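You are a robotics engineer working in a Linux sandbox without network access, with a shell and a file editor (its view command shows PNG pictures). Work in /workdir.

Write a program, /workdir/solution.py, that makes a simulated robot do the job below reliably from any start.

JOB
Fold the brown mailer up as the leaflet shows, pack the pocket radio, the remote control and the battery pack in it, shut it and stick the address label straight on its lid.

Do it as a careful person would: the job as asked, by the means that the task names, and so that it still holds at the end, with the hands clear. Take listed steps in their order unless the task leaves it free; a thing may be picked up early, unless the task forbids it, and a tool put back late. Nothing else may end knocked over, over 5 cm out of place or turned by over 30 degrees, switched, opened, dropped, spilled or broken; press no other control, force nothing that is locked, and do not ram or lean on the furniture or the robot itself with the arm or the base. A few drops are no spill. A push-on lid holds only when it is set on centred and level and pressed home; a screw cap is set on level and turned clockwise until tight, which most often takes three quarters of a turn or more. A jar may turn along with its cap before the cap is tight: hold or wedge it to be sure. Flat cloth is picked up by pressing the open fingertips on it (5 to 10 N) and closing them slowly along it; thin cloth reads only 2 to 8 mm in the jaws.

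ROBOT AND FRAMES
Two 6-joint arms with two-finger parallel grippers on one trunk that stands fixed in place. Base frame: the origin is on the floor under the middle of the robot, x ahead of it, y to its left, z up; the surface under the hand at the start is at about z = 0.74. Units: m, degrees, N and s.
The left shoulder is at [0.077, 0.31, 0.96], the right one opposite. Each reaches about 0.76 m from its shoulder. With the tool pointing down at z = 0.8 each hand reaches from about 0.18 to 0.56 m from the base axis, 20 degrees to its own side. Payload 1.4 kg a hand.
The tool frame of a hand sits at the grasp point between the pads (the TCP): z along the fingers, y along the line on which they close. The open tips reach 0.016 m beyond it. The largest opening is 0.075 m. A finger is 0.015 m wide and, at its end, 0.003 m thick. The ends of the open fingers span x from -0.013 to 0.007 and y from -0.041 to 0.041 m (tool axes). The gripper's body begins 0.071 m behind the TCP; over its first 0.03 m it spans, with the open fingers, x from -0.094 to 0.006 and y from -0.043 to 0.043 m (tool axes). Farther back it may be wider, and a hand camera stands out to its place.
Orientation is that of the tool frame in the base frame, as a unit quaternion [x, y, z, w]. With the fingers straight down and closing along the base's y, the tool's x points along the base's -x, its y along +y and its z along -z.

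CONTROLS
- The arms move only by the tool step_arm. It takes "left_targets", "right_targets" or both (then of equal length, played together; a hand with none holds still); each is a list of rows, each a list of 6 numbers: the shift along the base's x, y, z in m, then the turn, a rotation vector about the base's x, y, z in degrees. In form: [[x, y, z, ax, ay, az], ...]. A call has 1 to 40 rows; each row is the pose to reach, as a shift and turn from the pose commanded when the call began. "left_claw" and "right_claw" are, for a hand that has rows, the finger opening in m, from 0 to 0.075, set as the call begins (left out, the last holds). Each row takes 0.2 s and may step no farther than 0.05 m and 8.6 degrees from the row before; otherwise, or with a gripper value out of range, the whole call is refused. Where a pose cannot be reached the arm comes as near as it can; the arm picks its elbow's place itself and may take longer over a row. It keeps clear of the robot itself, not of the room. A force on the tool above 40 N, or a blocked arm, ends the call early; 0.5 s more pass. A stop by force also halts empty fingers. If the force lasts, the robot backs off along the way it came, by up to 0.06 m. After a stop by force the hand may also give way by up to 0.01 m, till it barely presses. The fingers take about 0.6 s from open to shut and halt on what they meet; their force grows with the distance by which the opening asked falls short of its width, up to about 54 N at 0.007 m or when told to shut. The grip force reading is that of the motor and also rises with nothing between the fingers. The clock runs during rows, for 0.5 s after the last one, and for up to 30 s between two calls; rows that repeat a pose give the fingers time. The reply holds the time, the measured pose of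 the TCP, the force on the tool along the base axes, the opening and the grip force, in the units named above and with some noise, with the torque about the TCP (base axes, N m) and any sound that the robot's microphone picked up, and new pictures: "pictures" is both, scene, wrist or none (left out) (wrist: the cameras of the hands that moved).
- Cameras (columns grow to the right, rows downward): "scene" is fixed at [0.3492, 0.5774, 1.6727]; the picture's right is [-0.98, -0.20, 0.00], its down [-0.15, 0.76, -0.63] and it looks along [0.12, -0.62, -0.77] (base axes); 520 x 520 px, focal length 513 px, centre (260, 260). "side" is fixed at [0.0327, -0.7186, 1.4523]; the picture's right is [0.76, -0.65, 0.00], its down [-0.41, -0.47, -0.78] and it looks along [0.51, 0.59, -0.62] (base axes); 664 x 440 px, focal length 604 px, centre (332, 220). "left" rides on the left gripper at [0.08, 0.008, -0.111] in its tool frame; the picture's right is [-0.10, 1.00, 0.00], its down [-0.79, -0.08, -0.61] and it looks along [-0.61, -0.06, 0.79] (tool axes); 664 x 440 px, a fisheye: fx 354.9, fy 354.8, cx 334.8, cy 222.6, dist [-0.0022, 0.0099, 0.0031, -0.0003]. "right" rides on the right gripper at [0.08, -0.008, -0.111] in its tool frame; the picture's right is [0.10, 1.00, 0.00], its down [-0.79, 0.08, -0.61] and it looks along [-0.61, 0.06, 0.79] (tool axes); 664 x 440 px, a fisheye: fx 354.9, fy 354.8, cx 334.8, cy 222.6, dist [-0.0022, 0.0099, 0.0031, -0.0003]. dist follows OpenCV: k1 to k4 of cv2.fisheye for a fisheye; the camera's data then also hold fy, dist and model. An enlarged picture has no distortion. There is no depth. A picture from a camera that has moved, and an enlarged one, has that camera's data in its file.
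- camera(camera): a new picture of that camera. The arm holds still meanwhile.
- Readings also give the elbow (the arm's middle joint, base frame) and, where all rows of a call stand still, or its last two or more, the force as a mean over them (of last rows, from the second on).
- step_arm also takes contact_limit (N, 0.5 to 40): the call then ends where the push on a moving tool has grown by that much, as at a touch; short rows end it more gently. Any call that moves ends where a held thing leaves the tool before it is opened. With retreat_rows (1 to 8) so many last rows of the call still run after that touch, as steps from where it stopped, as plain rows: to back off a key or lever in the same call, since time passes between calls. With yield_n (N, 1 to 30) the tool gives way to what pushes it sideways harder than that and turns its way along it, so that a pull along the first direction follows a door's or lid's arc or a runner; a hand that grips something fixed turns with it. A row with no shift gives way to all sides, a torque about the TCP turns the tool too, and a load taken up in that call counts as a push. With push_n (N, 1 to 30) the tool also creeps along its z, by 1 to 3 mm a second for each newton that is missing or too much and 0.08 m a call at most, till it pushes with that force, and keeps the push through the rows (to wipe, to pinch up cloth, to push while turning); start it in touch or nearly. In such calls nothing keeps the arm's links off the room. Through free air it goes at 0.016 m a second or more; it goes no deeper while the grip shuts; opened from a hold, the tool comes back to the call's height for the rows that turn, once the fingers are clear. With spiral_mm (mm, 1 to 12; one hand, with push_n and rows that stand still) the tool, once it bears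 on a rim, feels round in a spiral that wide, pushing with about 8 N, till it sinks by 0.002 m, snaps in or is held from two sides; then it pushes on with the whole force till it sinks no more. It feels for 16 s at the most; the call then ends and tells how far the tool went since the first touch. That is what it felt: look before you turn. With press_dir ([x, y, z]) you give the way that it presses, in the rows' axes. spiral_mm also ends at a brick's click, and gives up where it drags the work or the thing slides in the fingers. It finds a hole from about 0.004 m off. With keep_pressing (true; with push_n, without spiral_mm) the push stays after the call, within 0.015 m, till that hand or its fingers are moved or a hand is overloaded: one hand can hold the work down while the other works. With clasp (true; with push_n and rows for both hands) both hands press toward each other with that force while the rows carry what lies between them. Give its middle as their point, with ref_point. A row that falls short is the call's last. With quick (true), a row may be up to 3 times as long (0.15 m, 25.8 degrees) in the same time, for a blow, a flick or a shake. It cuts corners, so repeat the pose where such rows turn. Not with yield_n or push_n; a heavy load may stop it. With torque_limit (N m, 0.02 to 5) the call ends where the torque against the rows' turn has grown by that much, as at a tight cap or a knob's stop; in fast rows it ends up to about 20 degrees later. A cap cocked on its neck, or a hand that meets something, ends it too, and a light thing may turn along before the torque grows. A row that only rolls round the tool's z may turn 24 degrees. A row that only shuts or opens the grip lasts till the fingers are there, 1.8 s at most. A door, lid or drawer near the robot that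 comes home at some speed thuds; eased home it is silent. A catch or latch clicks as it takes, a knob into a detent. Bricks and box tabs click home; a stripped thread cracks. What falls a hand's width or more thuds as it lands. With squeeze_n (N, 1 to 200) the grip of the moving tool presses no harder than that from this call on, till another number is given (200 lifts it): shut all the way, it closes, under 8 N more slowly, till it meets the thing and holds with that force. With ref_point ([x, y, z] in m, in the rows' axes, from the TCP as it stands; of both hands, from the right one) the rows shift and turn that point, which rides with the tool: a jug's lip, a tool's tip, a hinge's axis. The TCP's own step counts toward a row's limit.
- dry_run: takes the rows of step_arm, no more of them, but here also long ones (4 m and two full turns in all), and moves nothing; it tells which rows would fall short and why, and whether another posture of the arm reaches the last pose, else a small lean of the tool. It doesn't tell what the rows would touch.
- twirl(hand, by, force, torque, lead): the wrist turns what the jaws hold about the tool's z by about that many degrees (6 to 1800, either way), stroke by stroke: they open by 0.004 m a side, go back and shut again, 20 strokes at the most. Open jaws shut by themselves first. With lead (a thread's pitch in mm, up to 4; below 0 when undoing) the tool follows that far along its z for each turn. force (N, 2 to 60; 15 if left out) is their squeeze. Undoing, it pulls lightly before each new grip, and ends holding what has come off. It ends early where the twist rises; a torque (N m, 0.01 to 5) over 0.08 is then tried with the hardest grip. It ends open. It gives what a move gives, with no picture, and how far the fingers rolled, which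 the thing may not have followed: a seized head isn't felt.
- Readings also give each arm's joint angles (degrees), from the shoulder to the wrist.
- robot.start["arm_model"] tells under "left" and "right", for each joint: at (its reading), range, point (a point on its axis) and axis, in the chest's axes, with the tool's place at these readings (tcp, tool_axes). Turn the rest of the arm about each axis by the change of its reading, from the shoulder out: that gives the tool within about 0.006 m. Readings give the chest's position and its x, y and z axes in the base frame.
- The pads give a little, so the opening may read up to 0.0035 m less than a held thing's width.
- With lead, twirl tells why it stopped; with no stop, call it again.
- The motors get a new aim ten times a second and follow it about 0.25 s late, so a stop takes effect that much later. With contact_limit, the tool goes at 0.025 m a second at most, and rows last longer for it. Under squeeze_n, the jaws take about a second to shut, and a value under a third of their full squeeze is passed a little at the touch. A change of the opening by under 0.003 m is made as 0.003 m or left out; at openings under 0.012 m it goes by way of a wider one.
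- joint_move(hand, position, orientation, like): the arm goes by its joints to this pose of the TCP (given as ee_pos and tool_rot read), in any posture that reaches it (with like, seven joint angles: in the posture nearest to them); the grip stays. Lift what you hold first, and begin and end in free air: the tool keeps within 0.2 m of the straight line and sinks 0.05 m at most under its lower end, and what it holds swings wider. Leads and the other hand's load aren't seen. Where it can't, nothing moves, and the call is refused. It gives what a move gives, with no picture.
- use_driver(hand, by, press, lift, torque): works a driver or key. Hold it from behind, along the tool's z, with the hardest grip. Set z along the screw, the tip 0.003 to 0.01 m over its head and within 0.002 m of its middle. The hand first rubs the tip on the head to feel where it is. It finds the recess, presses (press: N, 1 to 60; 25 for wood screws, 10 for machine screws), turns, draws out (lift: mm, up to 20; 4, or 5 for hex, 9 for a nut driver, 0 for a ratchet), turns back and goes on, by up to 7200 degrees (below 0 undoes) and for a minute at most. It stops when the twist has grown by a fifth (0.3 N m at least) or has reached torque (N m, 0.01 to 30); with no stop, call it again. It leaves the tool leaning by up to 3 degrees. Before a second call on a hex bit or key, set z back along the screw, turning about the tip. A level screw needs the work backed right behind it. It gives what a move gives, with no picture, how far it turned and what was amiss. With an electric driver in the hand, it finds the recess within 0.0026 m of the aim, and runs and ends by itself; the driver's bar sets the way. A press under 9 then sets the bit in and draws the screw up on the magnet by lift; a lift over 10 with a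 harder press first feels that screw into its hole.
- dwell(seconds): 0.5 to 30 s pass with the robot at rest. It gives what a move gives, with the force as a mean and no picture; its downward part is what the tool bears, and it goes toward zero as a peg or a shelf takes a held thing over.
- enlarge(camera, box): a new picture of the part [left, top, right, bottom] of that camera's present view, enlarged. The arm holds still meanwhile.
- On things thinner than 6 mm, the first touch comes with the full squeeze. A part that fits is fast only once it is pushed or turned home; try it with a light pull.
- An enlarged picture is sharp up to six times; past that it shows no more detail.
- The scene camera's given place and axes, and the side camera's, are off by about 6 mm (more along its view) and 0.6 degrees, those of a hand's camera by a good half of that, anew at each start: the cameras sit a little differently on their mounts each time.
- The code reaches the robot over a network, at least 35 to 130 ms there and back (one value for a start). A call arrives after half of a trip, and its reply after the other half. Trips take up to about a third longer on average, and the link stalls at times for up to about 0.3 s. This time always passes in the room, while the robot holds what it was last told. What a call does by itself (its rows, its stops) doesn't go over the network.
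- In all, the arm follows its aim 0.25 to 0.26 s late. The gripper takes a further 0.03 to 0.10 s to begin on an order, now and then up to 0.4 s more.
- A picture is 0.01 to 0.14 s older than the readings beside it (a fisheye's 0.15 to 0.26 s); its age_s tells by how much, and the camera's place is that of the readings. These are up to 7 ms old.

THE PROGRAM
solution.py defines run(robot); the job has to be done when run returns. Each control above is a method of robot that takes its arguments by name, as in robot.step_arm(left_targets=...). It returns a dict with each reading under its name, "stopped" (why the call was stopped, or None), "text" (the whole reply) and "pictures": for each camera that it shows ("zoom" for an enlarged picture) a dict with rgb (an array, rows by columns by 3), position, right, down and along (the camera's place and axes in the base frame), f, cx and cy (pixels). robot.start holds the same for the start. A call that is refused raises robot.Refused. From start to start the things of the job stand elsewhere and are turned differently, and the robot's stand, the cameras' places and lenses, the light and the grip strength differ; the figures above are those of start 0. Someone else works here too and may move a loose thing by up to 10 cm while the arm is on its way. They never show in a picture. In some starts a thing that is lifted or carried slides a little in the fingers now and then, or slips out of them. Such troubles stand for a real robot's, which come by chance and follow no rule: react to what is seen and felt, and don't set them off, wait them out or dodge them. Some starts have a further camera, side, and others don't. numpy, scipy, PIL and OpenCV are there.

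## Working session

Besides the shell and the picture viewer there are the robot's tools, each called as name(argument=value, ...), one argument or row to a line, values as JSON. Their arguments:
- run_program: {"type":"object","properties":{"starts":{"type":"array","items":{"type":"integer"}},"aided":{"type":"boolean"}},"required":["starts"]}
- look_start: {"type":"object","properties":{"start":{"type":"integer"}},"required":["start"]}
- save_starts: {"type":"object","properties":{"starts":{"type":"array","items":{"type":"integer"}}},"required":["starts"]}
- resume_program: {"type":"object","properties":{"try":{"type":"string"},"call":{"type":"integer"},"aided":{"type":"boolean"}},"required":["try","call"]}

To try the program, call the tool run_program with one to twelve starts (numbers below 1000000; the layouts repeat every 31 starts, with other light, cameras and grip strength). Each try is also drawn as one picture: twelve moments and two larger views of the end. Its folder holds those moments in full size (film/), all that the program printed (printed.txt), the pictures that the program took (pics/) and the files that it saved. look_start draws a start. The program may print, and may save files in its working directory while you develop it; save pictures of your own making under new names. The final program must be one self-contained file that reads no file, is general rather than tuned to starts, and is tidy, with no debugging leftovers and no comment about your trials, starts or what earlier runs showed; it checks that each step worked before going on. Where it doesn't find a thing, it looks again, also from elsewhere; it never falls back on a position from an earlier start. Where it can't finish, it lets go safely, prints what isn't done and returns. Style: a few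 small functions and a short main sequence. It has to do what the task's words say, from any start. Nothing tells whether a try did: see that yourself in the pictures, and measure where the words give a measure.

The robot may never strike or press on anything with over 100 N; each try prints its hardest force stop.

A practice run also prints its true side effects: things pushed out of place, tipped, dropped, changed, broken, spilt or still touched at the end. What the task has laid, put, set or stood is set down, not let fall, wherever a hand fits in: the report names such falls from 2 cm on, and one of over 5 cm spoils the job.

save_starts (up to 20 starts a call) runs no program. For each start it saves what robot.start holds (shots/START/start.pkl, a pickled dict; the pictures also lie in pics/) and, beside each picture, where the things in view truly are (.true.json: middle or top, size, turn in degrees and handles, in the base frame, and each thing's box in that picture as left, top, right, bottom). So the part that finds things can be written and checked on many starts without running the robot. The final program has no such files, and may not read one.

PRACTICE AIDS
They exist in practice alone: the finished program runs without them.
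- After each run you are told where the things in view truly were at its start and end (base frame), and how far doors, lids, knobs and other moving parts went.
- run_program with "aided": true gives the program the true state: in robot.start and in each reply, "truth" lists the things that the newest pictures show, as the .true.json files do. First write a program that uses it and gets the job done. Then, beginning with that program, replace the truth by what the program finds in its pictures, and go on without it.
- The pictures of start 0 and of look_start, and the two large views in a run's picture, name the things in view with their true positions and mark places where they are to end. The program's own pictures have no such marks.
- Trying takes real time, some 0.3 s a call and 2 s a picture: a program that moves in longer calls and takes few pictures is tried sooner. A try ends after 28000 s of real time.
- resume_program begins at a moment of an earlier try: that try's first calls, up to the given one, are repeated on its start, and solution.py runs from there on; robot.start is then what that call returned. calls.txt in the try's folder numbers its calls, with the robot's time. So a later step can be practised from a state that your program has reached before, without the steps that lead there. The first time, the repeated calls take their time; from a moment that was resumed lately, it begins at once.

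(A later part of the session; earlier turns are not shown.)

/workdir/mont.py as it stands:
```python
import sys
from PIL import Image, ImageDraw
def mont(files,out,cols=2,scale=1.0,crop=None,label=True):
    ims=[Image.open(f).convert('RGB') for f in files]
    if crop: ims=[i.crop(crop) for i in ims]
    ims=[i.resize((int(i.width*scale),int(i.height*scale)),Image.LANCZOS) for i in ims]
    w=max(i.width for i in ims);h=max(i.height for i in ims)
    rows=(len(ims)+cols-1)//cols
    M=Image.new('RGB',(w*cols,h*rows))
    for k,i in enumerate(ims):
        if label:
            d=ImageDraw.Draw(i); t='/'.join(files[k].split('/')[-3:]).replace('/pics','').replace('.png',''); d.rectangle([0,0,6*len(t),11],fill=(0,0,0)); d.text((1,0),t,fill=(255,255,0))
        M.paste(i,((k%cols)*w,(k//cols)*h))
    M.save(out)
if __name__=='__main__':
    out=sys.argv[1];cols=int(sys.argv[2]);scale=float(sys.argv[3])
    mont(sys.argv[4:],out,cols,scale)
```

```bash
cd /workdir; W=150 ./lg 114_start14 | grep -v "^FIND" | sed 's/<[a-z_]*:[0-9]*//g' ; W=150 ./lg 114_start0 | grep -v "^FIND" | sed 's/<[a-z_]*:[0-9]*//g'
```

```text
STEP 0 survey
MARK 1 call 38 t 49.2 real 41 pics 22
STEP 1 raise_walls
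LOOK 2 #41 lay_out:891 m0.96 [376.2 -82.8 -82.5] > [377.1 -82.7 -82.5] err [1.1 -1.7 -0.5] 
LOOK 3 #52 raise_front:969 m0.95 [377.1 -82.7 -82.5] > [376.1 -83.1 -82.9] err [2.1 -1.1 0.1] 
LOOK 4 #63 raise_front:969 m0.96 [376.1 -83.1 -82.9] > [375.5 -83.3 -82.9] err [1.5 -1.3 0.1] fr=12>14(?)
LOOK 5 #76 raise_front:969 m0.95 [375.5 -83.3 -82.9] > [378.5 -78.3 -82.9] err [1.5 -2.3 0.1] fr=44>50(?)
LOOK 6 #85 steady:995 m0.95 [321. -98.3 -95.] > [321.9 -93.5 -95.1] err [2.9 -1.5 -0.1] fr=80>80(80)
LOOK 7 #108 steady:995 m0.99 [385. -103.5 -92.] > [386.7 -103.2 -91.8] err [1.7 -0.2 0.2] fr=80>75(80) ba=49>49(47)
LOOK 8 #125 overbend_front:1085 m0.96 [386.7 -103.2 -91.8] > [395.3 -109.5 -85.8] err [0.3 -1.5 -0.8] fr=87>90(?) ba=49>50(?) Lfrea=-45>-45(-45) Rfrea
MARK 2 call 126 t 214.7 real 152 pics 34
STEP 2 fold_left
LOOK 9 #133 steady:995 m0.97 [395. -99.5 -90.] > [395.9 -101. -89.6] err [0.9 -1. -0.6] fr=83>84(82) ba=50>49(48) Lfrea=-45>-
LOOK 10 #140 steady:995 m0.96 [395.9 -101. -89.6] > [396.9 -101.8 -89.4] err [0.9 -1.8 -0.4] fr=84>83(83) ba=49>50(48) Lfrea=80>80(88) 
EAR left front ear 90 88.0
LOOK 11 #147 steady:995 m0.92 [396.9 -101.8 -89.4] > [397.7 -100.7 -89.2] err [1.7 -0.7 -0.2] fr=83>84(84) ba=50>45(43) Lfrea=90>90(88)
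EAR left back ear 84 None
LOOK 12 #160 fold_side:1219 m0.96 [397.7 -100.7 -89.2] > [401. -104.7 -89.2] err [-0. -0.7 -0.2] fr=86>87(?) ba=45>46(?) Lfrea=90>90(88) Rfrea=-45>-45
MARK 3 call 161 t 283.7 real 208 pics 39
STEP 3 fold_right
LOOK 13 #168 steady:995 m0.92 [395. 28. -90.] > [391.9 25.7 -89.9] err [1.9 -3.3 0.1] fr=83>84(83) ba=46>48(45) Lfrea=90>90(8
LOOK 14 #175 steady:995 m0.94 [391.9 25.7 -89.9] > [392.9 28.4 -89.2] err [0.9 -1.6 -0.2] fr=84>84(83) ba=48>48(46) Lfrea=90>90(88) Rfr
EAR right front ear 90 87.8
LOOK 15 #182 steady:995 m0.94 [392.9 28.4 -89.2] > [394.1 28. -89.3] err [2.1 -3. -0.3] fr=84>84(82) ba=48>45(43) Lfrea=90>90(88) Rfrea
EAR right back ear 84 None
LOOK 16 #195 fold_side:1219 m0.94 [394.1 28. -89.3] > [393. 31.5 -89.2] err [1. -1.5 -0.2] fr=86>82(?) ba=45>47(?) Lfrea=90>90(88) Rfrea=90>90(88) Lba
MARK 4 call 196 t 355.2 real 263 pics 44
STEP 4 lock_left
LOOK 17 #203 steady:995 m0.93 [400. 31.5 -90.] > [398.5 30.6 -89.9] err [1.5 -4.4 0.1] fr=85>85(85) ba=47>
LOOK 18 #213 hold_back_ear:1288 m0.92 [398.5 30.6 -89.9] > [400.3 30.1 -90.4] err [1.3 -2.9 -0.4] fr=86>81(86) ba=82>83(81) li=0>0(3) L
LOOK 19 #308 lock_side:1326 m0.94 [400.3 30.1 -90.4] > [386.4 25.1 -91.3] err [2.4 -1.9 -0.3] fr=88>83(?) ba=88>54(?) Lfrea=90>90(88) Rfrea=90>90(86) 
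PRINT FAILED 4 lock_left the left side wall did not lock
FAILED the left side wall did not lock
STEP 0 survey
MARK 1 call 30 t 38.9 real 33 pics 18
STEP 1 raise_walls
LOOK 2 #33 lay_out:891 m0.98 [446.8 -149.5 -129.6] > [447.9 -150. -129.5] err [-5.1 -10. -0.5] 
LOOK 3 #42 lay_out:898 m0.95 [431.4 -110. -94.8] > [430.5 -123.4 -96.7] err [-5.5 -9.4 -0.7] 
LOOK 4 #53 raise_front:969 m0.94 [430.5 -123.4 -96.7] > [429.6 -124.9 -96.9] err [-4.4 -10.9 -0.9] fr=12>4(?)
LOOK 5 #64 raise_front:969 m0.94 [429.6 -124.9 -96.9] > [428.7 -125.7 -96.9] err [-5.3 -10.7 -0.9] fr=12>13(?)
LOOK 6 #77 raise_front:969 m0.94 [428.7 -125.7 -96.9] > [434. -122.9 -97.4] err [-6. -10.9 -0.4] fr=44>48(49)
LOOK 7 #86 steady:995 m0.96 [321. -102.9 -95.] > [323.8 -97. -96.5] err [-7.2 -10. -1.5] fr=80>80(79)
LOOK 8 #109 steady:995 m0.99 [385. -107. -92.] > [387.2 -103.2 -92.2] err [-4.8 -8.2 -1.2] fr=80>74(80) ba=49>49(47)
LOOK 9 #127 overbend_front:1085 m0.93 [387.2 -103.2 -92.2] > [395.3 -109.4 -86.6] err [-5.7 -9.4 -0.6] fr=87>90(?) ba=49>50(?) Lfrea=-45>-45(-45) Rfre
MARK 2 call 128 t 220.2 real 153 pics 32
STEP 2 fold_left
LOOK 10 #135 steady:995 m0.93 [395. -109.4 -90.] > [400.2 -110.6 -90.2] err [-5.8 -8.6 -1.2] fr=83>84(82) ba=50>49(47) Lfrea=
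LOOK 11 #142 steady:995 m0.88 [400.2 -110.6 -90.2] > [404.2 -112.8 -91.1] err [-3.8 -8.8 -1.1] fr=84>84(83) ba=49>50(47) Lfrea=80>80(88
EAR left front ear 90 87.9
LOOK 12 #149 steady:995 m0.84 [404.2 -112.8 -91.1] > [405. -113.3 -91.] err [-3. -9.3 -1.] fr=84>85(84) ba=50>49(46) Lfrea=90>90(88) Rf
EAR left back ear 42 None
LOOK 13 #156 steady:995 m0.85 [405. -113.3 -91.] > [404.9 -113.4 -90.9] err [-3.1 -9.4 -0.9] fr=85>84(84) ba=49>48(45) Lfrea=90>90(88) 
EAR left back ear 42 None
LOOK 14 #163 steady:995 m0.81 [404.9 -113.4 -90.9] > [405.3 -113.5 -90.8] err [-2.7 -9.5 -0.8] fr=84>85(84) ba=48>47(44) Lfrea=90>90(88
EAR left back ear 42 None
PRINT fold_left: the left back ear would not fold
LOOK 15 #171 m0.93 [405.3 -113.5 -90.8] > [404.1 -114.2 -91.] err [-3.9 -10.2 -1.] fr=85>85(?) ba=47>47(?) Lfrea=90>90(88) Rfrea=-45>-45(-45) Lbaea=42
LOOK 16 #178 steady:995 m0.90 [395. -114.2 -90.] > [399.2 -114.6 -89.9] err [-4.8 -9.6 -0.9] fr=83>84(82) ba=47>47(44) Lfrea=
LOOK 17 #185 steady:995 m0.83 [399.2 -114.6 -89.9] > [401.4 -113.7 -89.7] err [-2.6 -9.7 -0.7] fr=84>84(83) ba=47>48(45) Lfrea=90>90(88
EAR left back ear 42 None
LOOK 18 #192 steady:995 m0.92 [401.4 -113.7 -89.7] > [401.6 -112.8 -89.8] err [-3.4 -7.8 -0.8] fr=84>85(84) ba=48>45(42) Lfrea=90>90(88
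EAR left back ear 87 None
LOOK 19 #205 fold_side:1219 m0.93 [401.6 -112.8 -89.8] > [406.3 -116.7 -90.3] err [-5.7 -8.7 -1.3] fr=86>88(?) ba=45>46(?) Lfrea=90>90(88) Rfrea=-45>-
MARK 3 call 206 t 370.3 real 267 pics 44
STEP 3 fold_right
LOOK 20 #213 steady:995 m0.93 [395. -4. -90.] > [394.6 -7. -90.2] err [-4.4 -10. -1.2] fr=83>84(83) ba=46>47(44) Lfrea=90>90(
LOOK 21 #220 steady:995 m0.95 [394.6 -7. -90.2] > [398.1 -4.1 -89.] err [-3.9 -10.1 -1.] fr=84>83(82) ba=47>47(45) Lfrea=90>90(88) Rfre
EAR right front ear 90 87.4
LOOK 22 #227 steady:995 m0.95 [398.1 -4.1 -89.] > [399.3 -3.9 -89.2] err [-2.7 -10.9 -1.2] fr=83>83(82) ba=47>45(42) Lfrea=90>90(88) Rf
EAR right back ear 81 None
LOOK 23 #240 fold_side:1219 m0.92 [399.3 -3.9 -89.2] > [402. -0.3 -89.2] err [-4. -9.3 -1.2] fr=86>80(?) ba=45>46(?) Lfrea=90>90(88) Rfrea=90>90(87) L
MARK 4 call 241 t 441.1 real 323 pics 49
STEP 4 lock_left
LOOK 24 #248 steady:995 m0.94 [402. -0.3 -90.] > [402.7 -2.8 -89.6] err [-4.3 -11.8 -0.6] fr=85>85(85) ba=
LOOK 25 #258 hold_back_ear:1288 m0.89 [402.7 -2.8 -89.6] > [404.3 -3.6 -90.2] err [-2.7 -9.6 -1.2] fr=86>81(86) ba=82>83(81) li=0>0(3) 
LOOK 26 #353 lock_side:1326 m0.90 [404.3 -3.6 -90.2] > [399.9 -4. -93.5] err [-3.1 -10. -1.5] fr=88>83(?) ba=88>54(?) Lfrea=90>90(88) Rfrea=90>90(79) 
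PRINT FAILED 4 lock_left the left side wall did not lock
FAILED the left side wall did not lock
```

```bash
cd /workdir; ./lg 114_start14 214 262 | paste - - | sed 's/t[0-9]* //; s/Rou=[0-9]* //; s/\t W//' | cut -c1-170; ./lg 114_start0 143 146;  ./lg 114_start0 186 189; ./lg 114_start14 141 144
```

```text
 #214 roll_inner:1234 L[-235 -15 165]>[-235 -15 166] o0.0 f[0 0 0] s1  ba=81 fr=86 [1. -3. -0.]
 #216 roll_inner:1236 L[-180 -15 85]>[-178 -18 84] o0.0 f[-1 -1 0] s2  Lou=50 ba=81 [1. -3. -0.]
 #218 roll_inner:1237 L[-102 -15 105]>[-99 -18 106] o0.0 f[0 -1 1] s1  Lto=5 Lou=90 [3. -2. -1.]
 #220 roll_inner:1240 L[-124 -15 78]>[-120 -19 78] o70.3 f[-1 -1 0] s2 R[96 26 41]>[95 25 38] o2.2 f[2 -3 -19] s18  Rbaea=93 Lto=6 Lou=90 Lwi=-11 [6. 0. -3.]
 #222 roll_inner:1241 L[-78 -15 71]>[-83 -14 66] o70.3 f[3 0 -3] s5  Lto=14 Rbaea=93 Lin=55 Lou=90 [6. 0. -3.]
 #224 roll_inner:1242 L[-74 -15 47]>[-75 -10 51] o60.2 f[1 0 -6] s3  Rbaea=93 Lto=13 Lin=89 Lou=90 [6. 0. -3.]
 #226 roll_inner:1244 L[-79 -15 38]>[-81 -10 40] o37.8 f[1 -1 -1] s6  Lin=122 Rbaea=93 Lto=12 Lou=90 [6. 0. -3.]
 #228 roll_inner:1244 L[-88 -15 33]>[-88 -10 35] o22.1 f[0 -2 0] s4  Lin=138 Rbaea=93 Lou=90 Lto=18 [6. 0. -3.]
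 #230 roll_inner:1244 L[-95 -15 33]>[-91 -10 34] o17.6 f[-1 -2 1] s2  Lin=132 Rbaea=93 Lou=90 Lto=32 [6. 0. -3.]
 #232 seat_tabs:1255 L[-94 -15 31]>[-93 -10 34] o8.7 f[0 -2 1] s3  Lin=125 Lou=90 Rbaea=93 Lto=53 [6. 0. -3.]
 #234 seat_tabs:1255 L[-94 -15 31]>[-93 -10 34] o8.4 f[0 -2 1] s4  Lin=123 Lou=90 Rbaea=93 Lto=56 [6. 0. -3.]
 #236 seat_tabs:1258 L[-95 -15 31]>[-95 -9 34] o8.4 f[-1 -2 2] s2  Lin=122 Lou=90 Rbaea=92 Lto=58 [6. 0. -3.]
 #238 seat_tabs:1259 L[-95 -15 31]>[-95 -10 33] o8.4 f[0 -2 -6] s8  Lin=122 Lou=90 Rbaea=92 Lto=58 [6. 0. -3.]
 #240 seat_tabs:1259 L[-97 -15 31]>[-95 -10 33] o8.4 f[-2 -2 -8] s15  Lin=121 Lou=90 Rbaea=92 Lto=59 [6. 0. -3.]
 #242 seat_tabs:1259 L[-100 -15 31]>[-95 -10 33] o9.8 f[-2 -3 -7] s15  Lin=120 Lou=90 Rbaea=92 Lto=60 [6. 0. -3.]
 #244 seat_tabs:1259 L[-102 -15 31]>[-96 -10 33] o12.3 f[-2 -2 -8] s14  Lin=120 Lou=90 Rbaea=92 Lto=60 [6. 0. -3.]
 #246 seat_tabs:1259 L[-102 -15 31]>[-96 -11 32] o12.3 f[-2 -1 -14] s22  Lin=120 Lou=90 Rbaea=92 Lto=60 [6. 0. -3.]
 #248 seat_tabs:1260 L[-99 -15 31]>[-95 -18 27] o24.4 f[-1 -1 3] s3  Rbaea=92 Lin=119 Lou=90 Lto=53 [6. 0. -3.]
 #250 seat_tabs:1260 L[-93 -15 31]>[-91 -16 31] o24.4 f[-1 -1 2] s3  Rbaea=92 Lin=114 Lou=90 Lto=50 [6. 0. -3.]
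 #252 seat_tabs:1255 L[-94 -15 31]>[-96 -13 30] o8.4 f[0 -2 3] s2  Lin=123 Lou=90 Lto=56 [4. -1. -2.]
 #254 seat_tabs:1255 L[-94 -15 31]>[-96 -13 30] o8.4 f[0 -2 3] s1  Lin=123 Lou=90 Lto=57 [4. -1. -2.]
 #256 seat_tabs:1258 L[-95 -15 31]>[-96 -13 31] o8.7 f[0 -2 2] s2  Lin=121 Lou=90 Lto=58 [4. -2. -1.]
 #258 seat_tabs:1259 L[-95 -15 31]>[-96 -14 29] o8.7 f[0 -2 -5] s6  Lin=120 Lou=90 Lto=59 [4. -2. -1.]
 #260 seat_tabs:1259 L[-97 -15 31]>[-97 -15 29] o9.0 f[-1 -2 -7] s11  Lin=120 Lou=90 Lto=60 [4. -2. -1.]
 #262 seat_tabs:1259 L[-100 -15 31]>[-97 -14 29] o10.4 f[-2 -3 -6] s14  Lin=120 Lou=90 Lto=60 [4. -1. -1.]
 #143 t248 fold_back_ear:1160 L[-187 89 97]>[-189 88 97] o0.0 f[1 1 0] s8 
 #144 t250 fold_back_ear:1161 L[-132 89 12]>[-131 89 13] o0.0 f[0 0 0] s4 
 #145 t256 fold_back_ear:1162 L[-67 55 40]>[-60 58 44] o0.0 f[0 1 -1] s3 
 #146 t260 fold_back_ear:1164 L[-141 56 83]>[-142 56 82] o0.0 f[-1 -1 1] s3 
 #186 t330 fold_back_ear:1160 L[-192 72 110]>[-193 72 112] o0.0 f[0 0 0] s5 
 #187 t332 fold_back_ear:1161 L[-137 72 25]>[-136 71 26] o0.0 f[0 0 0] s5 
 #188 t337 fold_back_ear:1162 L[-64 58 38]>[-54 63 44] o0.0 f[-1 0 -1] s4 
 #189 t341 fold_back_ear:1164 L[-141 58 83]>[-141 57 83] o0.0 f[-1 -1 2] s3 
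 #141 t243 fold_back_ear:1160 L[-187 89 96]>[-187 88 96] o0.0 f[-1 0 1] s1 
 #142 t244 fold_back_ear:1161 L[-132 89 11]>[-131 93 14] o0.0 f[0 0 0] s2 
 #143 t251 fold_back_ear:1162 L[-67 55 40]>[-56 61 47] o0.0 f[-1 0 -1] s4 
 #144 t254 fold_back_ear:1164 L[-141 57 83]>[-141 56 82] o0.0 f[-1 -1 1] s3 
```

```bash
cd /workdir; ls runs/114_start14/pics | tail -50 | head -12 | tr '\n' ' '; ls -t exp/e2*.py exp/e3[0-3].py | head -20 | tr '\n' ' '; for r in 070 071 073; do echo == $r; tail -n 22 runs/${r}_start14/solution.py | cut -c1-250; done | head -60
```

```text
295_scene.json 295_scene.png 297_scene.json 297_scene.png 299_scene.json 299_scene.png 301_scene.json 301_scene.png 303_scene.json 303_scene.png 305_scene.json 305_scene.png exp/e33.py exp/e32.py exp/e31.py exp/e30.py exp/e29.py exp/e28.py exp/e27.py exp/e26.py exp/e25.py exp/e24.py exp/e23.py exp/e22.py exp/e21.py exp/e20.py exp/e2.py == 070
    b.go(**{h:[P(140,95,50,F=(-1.5,0)),P(102,105,50,F=(-2,0))]},step=.012); show('90')
    b.go(**{h:[P(102,105,50,70,F=(-2,0))],h+'_claw':.07},**(mid or {}),step=.012,hold=1); show('open',70)
    def A(be,F=2):
        x,z=92+45*cd(90+be),70+45*sd(90+be); l=np.interp(be,[50,90,120,150,180],[50,35,22,10,0]); x=min(x,89); w=min(70,(100-x)/cd(l)); return P(x,z,l,w,F=(-F*cd(be),-F*sd(be)-1))
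    b.go(**{h:[P(80,104,50,70,F=(-2,0)),A(55)]},step=.012); show('in',70)
    b.go(**{h:[A(70),A(85),A(100)],h+'_claw':.06},step=.012); show('turn',60)
    for B in ((110,120,130),(140,150,160),(170,180,180)):
        r=b.go(**{h:[A(x,0) for x in B],h+'_claw':0},squeeze_n=sq,step=.006,hold=2); show(B[-1])
    return P,show
FROM='069'
def run(robot):
    b=start14(robot); W=b.W; b.locate(); X=-tip(b,'left')[0]
    def go(tag,way,**k):
        r=b.go(left=way,**k); print(tag,round(r['left_ft_force'][2]),end=' '); show('')
    P,show=SP(b,'left',-45,25)
    go('loose',[P(X,28,0)],left_claw=.013,hold=3)
    go('sq',[P(95,26,0)],left_claw=0,squeeze_n=20,hold=4)
    go('sq3',[P(95,26,0)],left_claw=0,squeeze_n=3,hold=4)
    for F in (8,16,24,30): go(F,[P(95,19,0,F=(0,-F))],hold=4)
    for sq in (8,16): go(('sq',sq),[P(95,19,0,F=(0,-30))],left_claw=0,squeeze_n=sq,hold=4)
    go('sq3',[P(95,19,0,F=(0,-30))],left_claw=0,squeeze_n=3,hold=4)
    for l in (-4,-8,4): go(('lean',l),[P(95-l*.9,19,l,F=(0,-30))],hold=4)
== 071
        r=b.go(**{h:[A(x,0) for x in B],h+'_claw':0},squeeze_n=sq,step=.006,hold=2); show(B[-1])
    return P,show
FROM='070'
def run(robot):
    b=start14(robot); W=b.W
    letgo(b,'right',0,.025); p,Q,F=b.aim['right']; b.go(right=[(p-Q[:,2]*.1,Q,F),W((150,-15,170),z=tilt(35,160),y=(-1,0,0))])
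    P,show=SP(b,'left',-35,10)
    b.go(left=[P(96,30,0)],left_claw=.03,hold=4); show('free'); allang(b); b.locate(); P,show=SP(b,'left',-35,10)
    b.go(left=[P(95,35,0)],left_claw=0,squeeze_n=200,hold=3); b.go(left=[P(95,35,0,F=(0,-12))]); show('anchor')
    h='right'; P,show=SP(b,h)
    b.go(**{h:[P(235,165,35),P(250,100,45),P(240,55,50),P(195,50,50),P(180,85,50)],h+'_claw':0})
    b.go(**{h:[P(140,95,50,F=(-1.5,0)),P(102,105,50,F=(-2,0))]},step=.012); show('90')
    b.go(**{h:[P(102,105,50,70,F=(-2,0))],h+'_claw':.07},step=.012,hold=1); show('open',70)
    def A(be,F=2):
        x,z=92+45*cd(90+be),70+45*sd(90+be); l=np.interp(be,[50,90,120,150,180],[50,35,22,10,0]); x=min(x,89); w=min(70,(100-x)/cd(l)); return P(x,z+np.interp(be,[100,150,180],[0,6,8]),l,w,F=(-F*cd(be),-F*sd(be)-1))
    b.go(**{h:[P(80,104,50,70,F=(-2,0)),A(55)]},step=.012); show('in',70)
    b.go(**{h:[A(70),A(85),A(100)],h+'_claw':.06},step=.012); show('turn',60)
    for B in ((110,120,130),(140,150,160),(170,180,180)):
        r=b.go(**{h:[A(x,0) for x in B],h+'_claw':0},squeeze_n=20,step=.006,hold=2); show(B[-1])
    for l,F in ((0,8),(-4,12),(-8,12),(-12,12),(-12,20)):
        b.go(**{h:[P(95-l*.6,30,l,F=(0,-F))]},hold=2); show((l,F))
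    allang(b)
== 073
    P,show=SP(b,h)
    b.go(**{h:[P(235,165,35),P(250,100,45),P(240,55,50),P(195,50,50),P(180,85,50)],h+'_claw':0})
    b.go(**{h:[P(140,95,50,F=(-1.5,0)),P(102,105,50,F=(-2,0))]},step=.012); show('90')
    b.go(**{h:[P(102,105,50,70,F=(-2,0))],h+'_claw':.07},**(mid or {}),step=.012,hold=1); show('open',70)
    def A(be,F=2):
        x,z=92+45*cd(90+be),70+45*sd(90+be); l=np.interp(be,[50,90,120,150,180],[50,35,22,10,0]); x=min(x,89); w=min(70,(100-x)/cd(l)); return P(x,z,l,w,F=(-F*cd(be),-F*sd(be)-1))
    b.go(**{h:[P(80,104,50,70,F=(-2,0)),A(55)]},step=.012); show('in',70)
    b.go(**{h:[A(70),A(85),A(100)],h+'_claw':.06},step=.012); show('turn',60)
    for B in ((110,120,130),(140,150,160),(170,180,180)):
        r=b.go(**{h:[A(x,0) for x in B],h+'_claw':0},squeeze_n=sq,step=.006,hold=2); show(B[-1])
    return P,show
FROM='072'
def run(robot):
```

```bash
cd /workdir; for r in 068 069 070; do echo == $r; cut -c1-150 runs/${r}_start14/printed.txt | tail -n 17; done; sed -n '/^FROM/,$p' runs/068_start14/solution.py | cut -c1-230; python3 mont.py v/a.png 3 0.75 runs/114_start14/pics/{215,221,225,229,233,247}_scene.png
```

```text
== 068
90 0.0 [-98. -14. 111.] [90.3, 5.7, 4.5, 89.9, None, None, None] 84.6 144.2
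open 0.0703 [-100.  -19.  106.] [90.0, 5.5, 4.8, 89.5, 89.5, None, None] 85.3 144.3
in 0.0703 [-58. -16.  91.] [90.4, 58.8, 10.6, 90.0, 90.0, None, None] 26.9 96.7
turn 0.0602 [-53. -15.  59.] [90.3, 94.8, 10.6, 89.9, 89.8, None, None] 24.5 49.9
130 0.0358 [-86. -14.  33.] [90.3, 98.3, 44.1, 89.8, 89.8, None, None] 49.2 13.2
160 0.0235 [-91. -13.  28.] [90.0, 97.8, 62.9, 89.5, 89.5, None, None] 68.7 3.0
180 0.0238 [-92. -12.  28.] [90.0, 97.8, 62.9, 89.5, 89.5, None, None] 68.7 3.0
 M=(-4, 2, 1, -86.0, 0) lfrea=90 linwa=63 rbaea=89 louwa=90 lwato=98 rouwa=43 rfrea=84 lbaea=90
loose 0.0238 [-95.  15.  28.] [89.6, 95.1, 67.0, 89.5, 89.5, None, None] 70.2 2.9
sq3 0.0238 [-95.  16.  28.] [89.8, 92.3, 70.5, 89.5, 89.5, None, None] 71.0 2.9
10 0.0252 [-94.  19.  17.] [89.5, 88.6, 76.0, 89.4, 89.5, None, None] 73.1 2.9
[-2.1, 1.4, 14.0]
20 0.0258 [-93.  19.  12.] [89.1, 88.7, 76.3, 89.4, 89.4, None, None] 73.6 2.9
[-2.7, 1.6, 21.4]
28 0.026 [-96.  14.   6.] [89.1, 88.7, 76.3, 89.4, 89.4, None, None] 73.6 2.9
[-1.4, 2.0, 27.8]
 M=(-3, 16, 1, -93.0, 0) linwa=76 louwa=89 lfrea=89 rbaea=84 rouwa=32 lwato=89 lbaea=89 rfrea=78
== 069
(30, 15) 0.0224 [-92. -12.  30.] [89.2, 95.7, 66.7, 89.4, 89.4, None, None] 70.6 3.0
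(34, 15) 0.0213 [-93. -12.  33.] [89.1, 91.7, 72.1, 89.4, 89.4, None, None] 72.2 3.0
(36, 25) 0.014 [-95. -12.  36.] [90.3, 71.8, 100.7, 89.9, 89.8, None, None] 82.8 2.6
(34, 25) 0.0087 [-98. -13.  35.] [90.0, 70.1, 110.0, 89.5, 89.5, None, None] 92.0 2.3
loose 0.0148 [-99.  15.  31.] [90.3, 71.4, 101.4, 89.9, 89.8, None, None] 83.2 2.6
sq4 0.0148 [-99.  15.  30.] [90.3, 71.3, 101.5, 89.9, 89.8, None, None] 83.2 2.6
10 0.0123 [-101.   14.    6.] [89.9, 69.4, 109.1, 89.5, 89.5, None, None] 90.1 2.4
[0.7, -0.1, 5.1]
20 0.0123 [-101.   12.    4.] [89.9, 69.4, 109.1, 89.5, 89.5, None, None] 90.1 2.4
[0.1, 0.4, 18.8]
28 0.0101 [-104.    6.   -1.] [89.9, 74.6, 105.6, 89.5, 89.5, None, None] 92.0 1.8
[-0.5, 2.1, 26.8]
 M=(-4, 13, 1, -92.0, 0) lfrea=90 louwa=90 rbaea=85 linwa=106 rouwa=34 rfrea=79 lbaea=90 lwato=75
== 070
loose 0  0.0118 [-94.  24.  26.] [89.8, 69.5, 107.6, 89.5, None, None, None] 88.4 2.5
sq 1  0.0087 [-96.  25.  25.] [90.0, 70.0, 110.1, 89.5, None, None, None] 92.0 2.3
sq3 0  0.0087 [-96.  25.  25.] [90.0, 70.0, 110.1, 89.5, None, None, None] 92.0 2.3
8 15  0.0087 [-97.  24.  21.] [90.0, 71.1, 109.0, 89.5, None, None, None] 92.0 2.2
16 24  0.0087 [-96.  23.  20.] [90.0, 71.7, 108.4, 89.5, None, None, None] 92.0 2.1
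24 30  0.0087 [-100.   20.   14.] [89.9, 72.7, 107.4, 89.5, None, None, None] 91.9 2.0
30 35  0.0087 [-102.   18.   13.] [89.8, 74.0, 106.2, 89.5, None, None, None] 92.0 1.9
('sq', 8) 35  0.0087 [-102.   18.   13.] [89.8, 74.9, 105.3, 89.5, None, None, None] 92.0 1.8
('sq', 16) 34  0.0087 [-102.   18.   13.] [89.8, 75.9, 104.4, 89.5, None, None, None] 92.1 1.7
sq3 34  0.0087 [-102.   18.   13.] [89.8, 76.8, 103.5, 89.5, None, None, None] 92.0 1.6
  ! heard click, click
('lean', -4) 33  0.0087 [-98.  19.  13.] [90.4, 81.6, 98.8, 90.0, None, None, None] 92.1 1.0
('lean', -8) 33  0.0109 [-100.   17.   10.] [90.4, 93.9, 86.5, 90.0, None, None, None] 92.0 -0.5
('lean', 4) 29  0.0092 [-101.   18.   10.] [89.6, 94.0, 86.4, 89.4, None, None, None] 92.0 -0.4
FROM='067'
def run(robot):
    b=start14(robot); W=b.W; E=ear_holder(b,'right',a=24,hh=42)
    P,show=roll(b,'left',dict(right=[E(96,18,X=96)])); allang(b)
    P,show=SP(b,'left',-40,22)
    b.go(left=[P(95,26,0)],left_claw=.016,hold=3); show('loose')
    b.go(left=[P(95,25,0)],left_claw=0,squeeze_n=3,hold=8); show('sq3')
    for F in (10,20,28): b.go(left=[P(95,19,0,F=(0,-F))],hold=2); show(F); print(b.last['left_ft_force'])
    allang(b)Traceback (most recent call last):
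  File "/workdir/mont.py", line 17, in <module>
    mont(sys.argv[4:],out,cols,scale)
    ~~~~^^^^^^^^^^^^^^^^^^^^^^^^^^^^^
  File "/workdir/mont.py", line 4, in mont
    ims=[Image.open(f).convert('RGB') for f in files]
         ~~~~~~~~~~^^^
    fp = builtins.open(filename, "rb")
FileNotFoundError: [Errno 2] No such file or directory: 'runs/114_start14/pics/215_scene.png'
```

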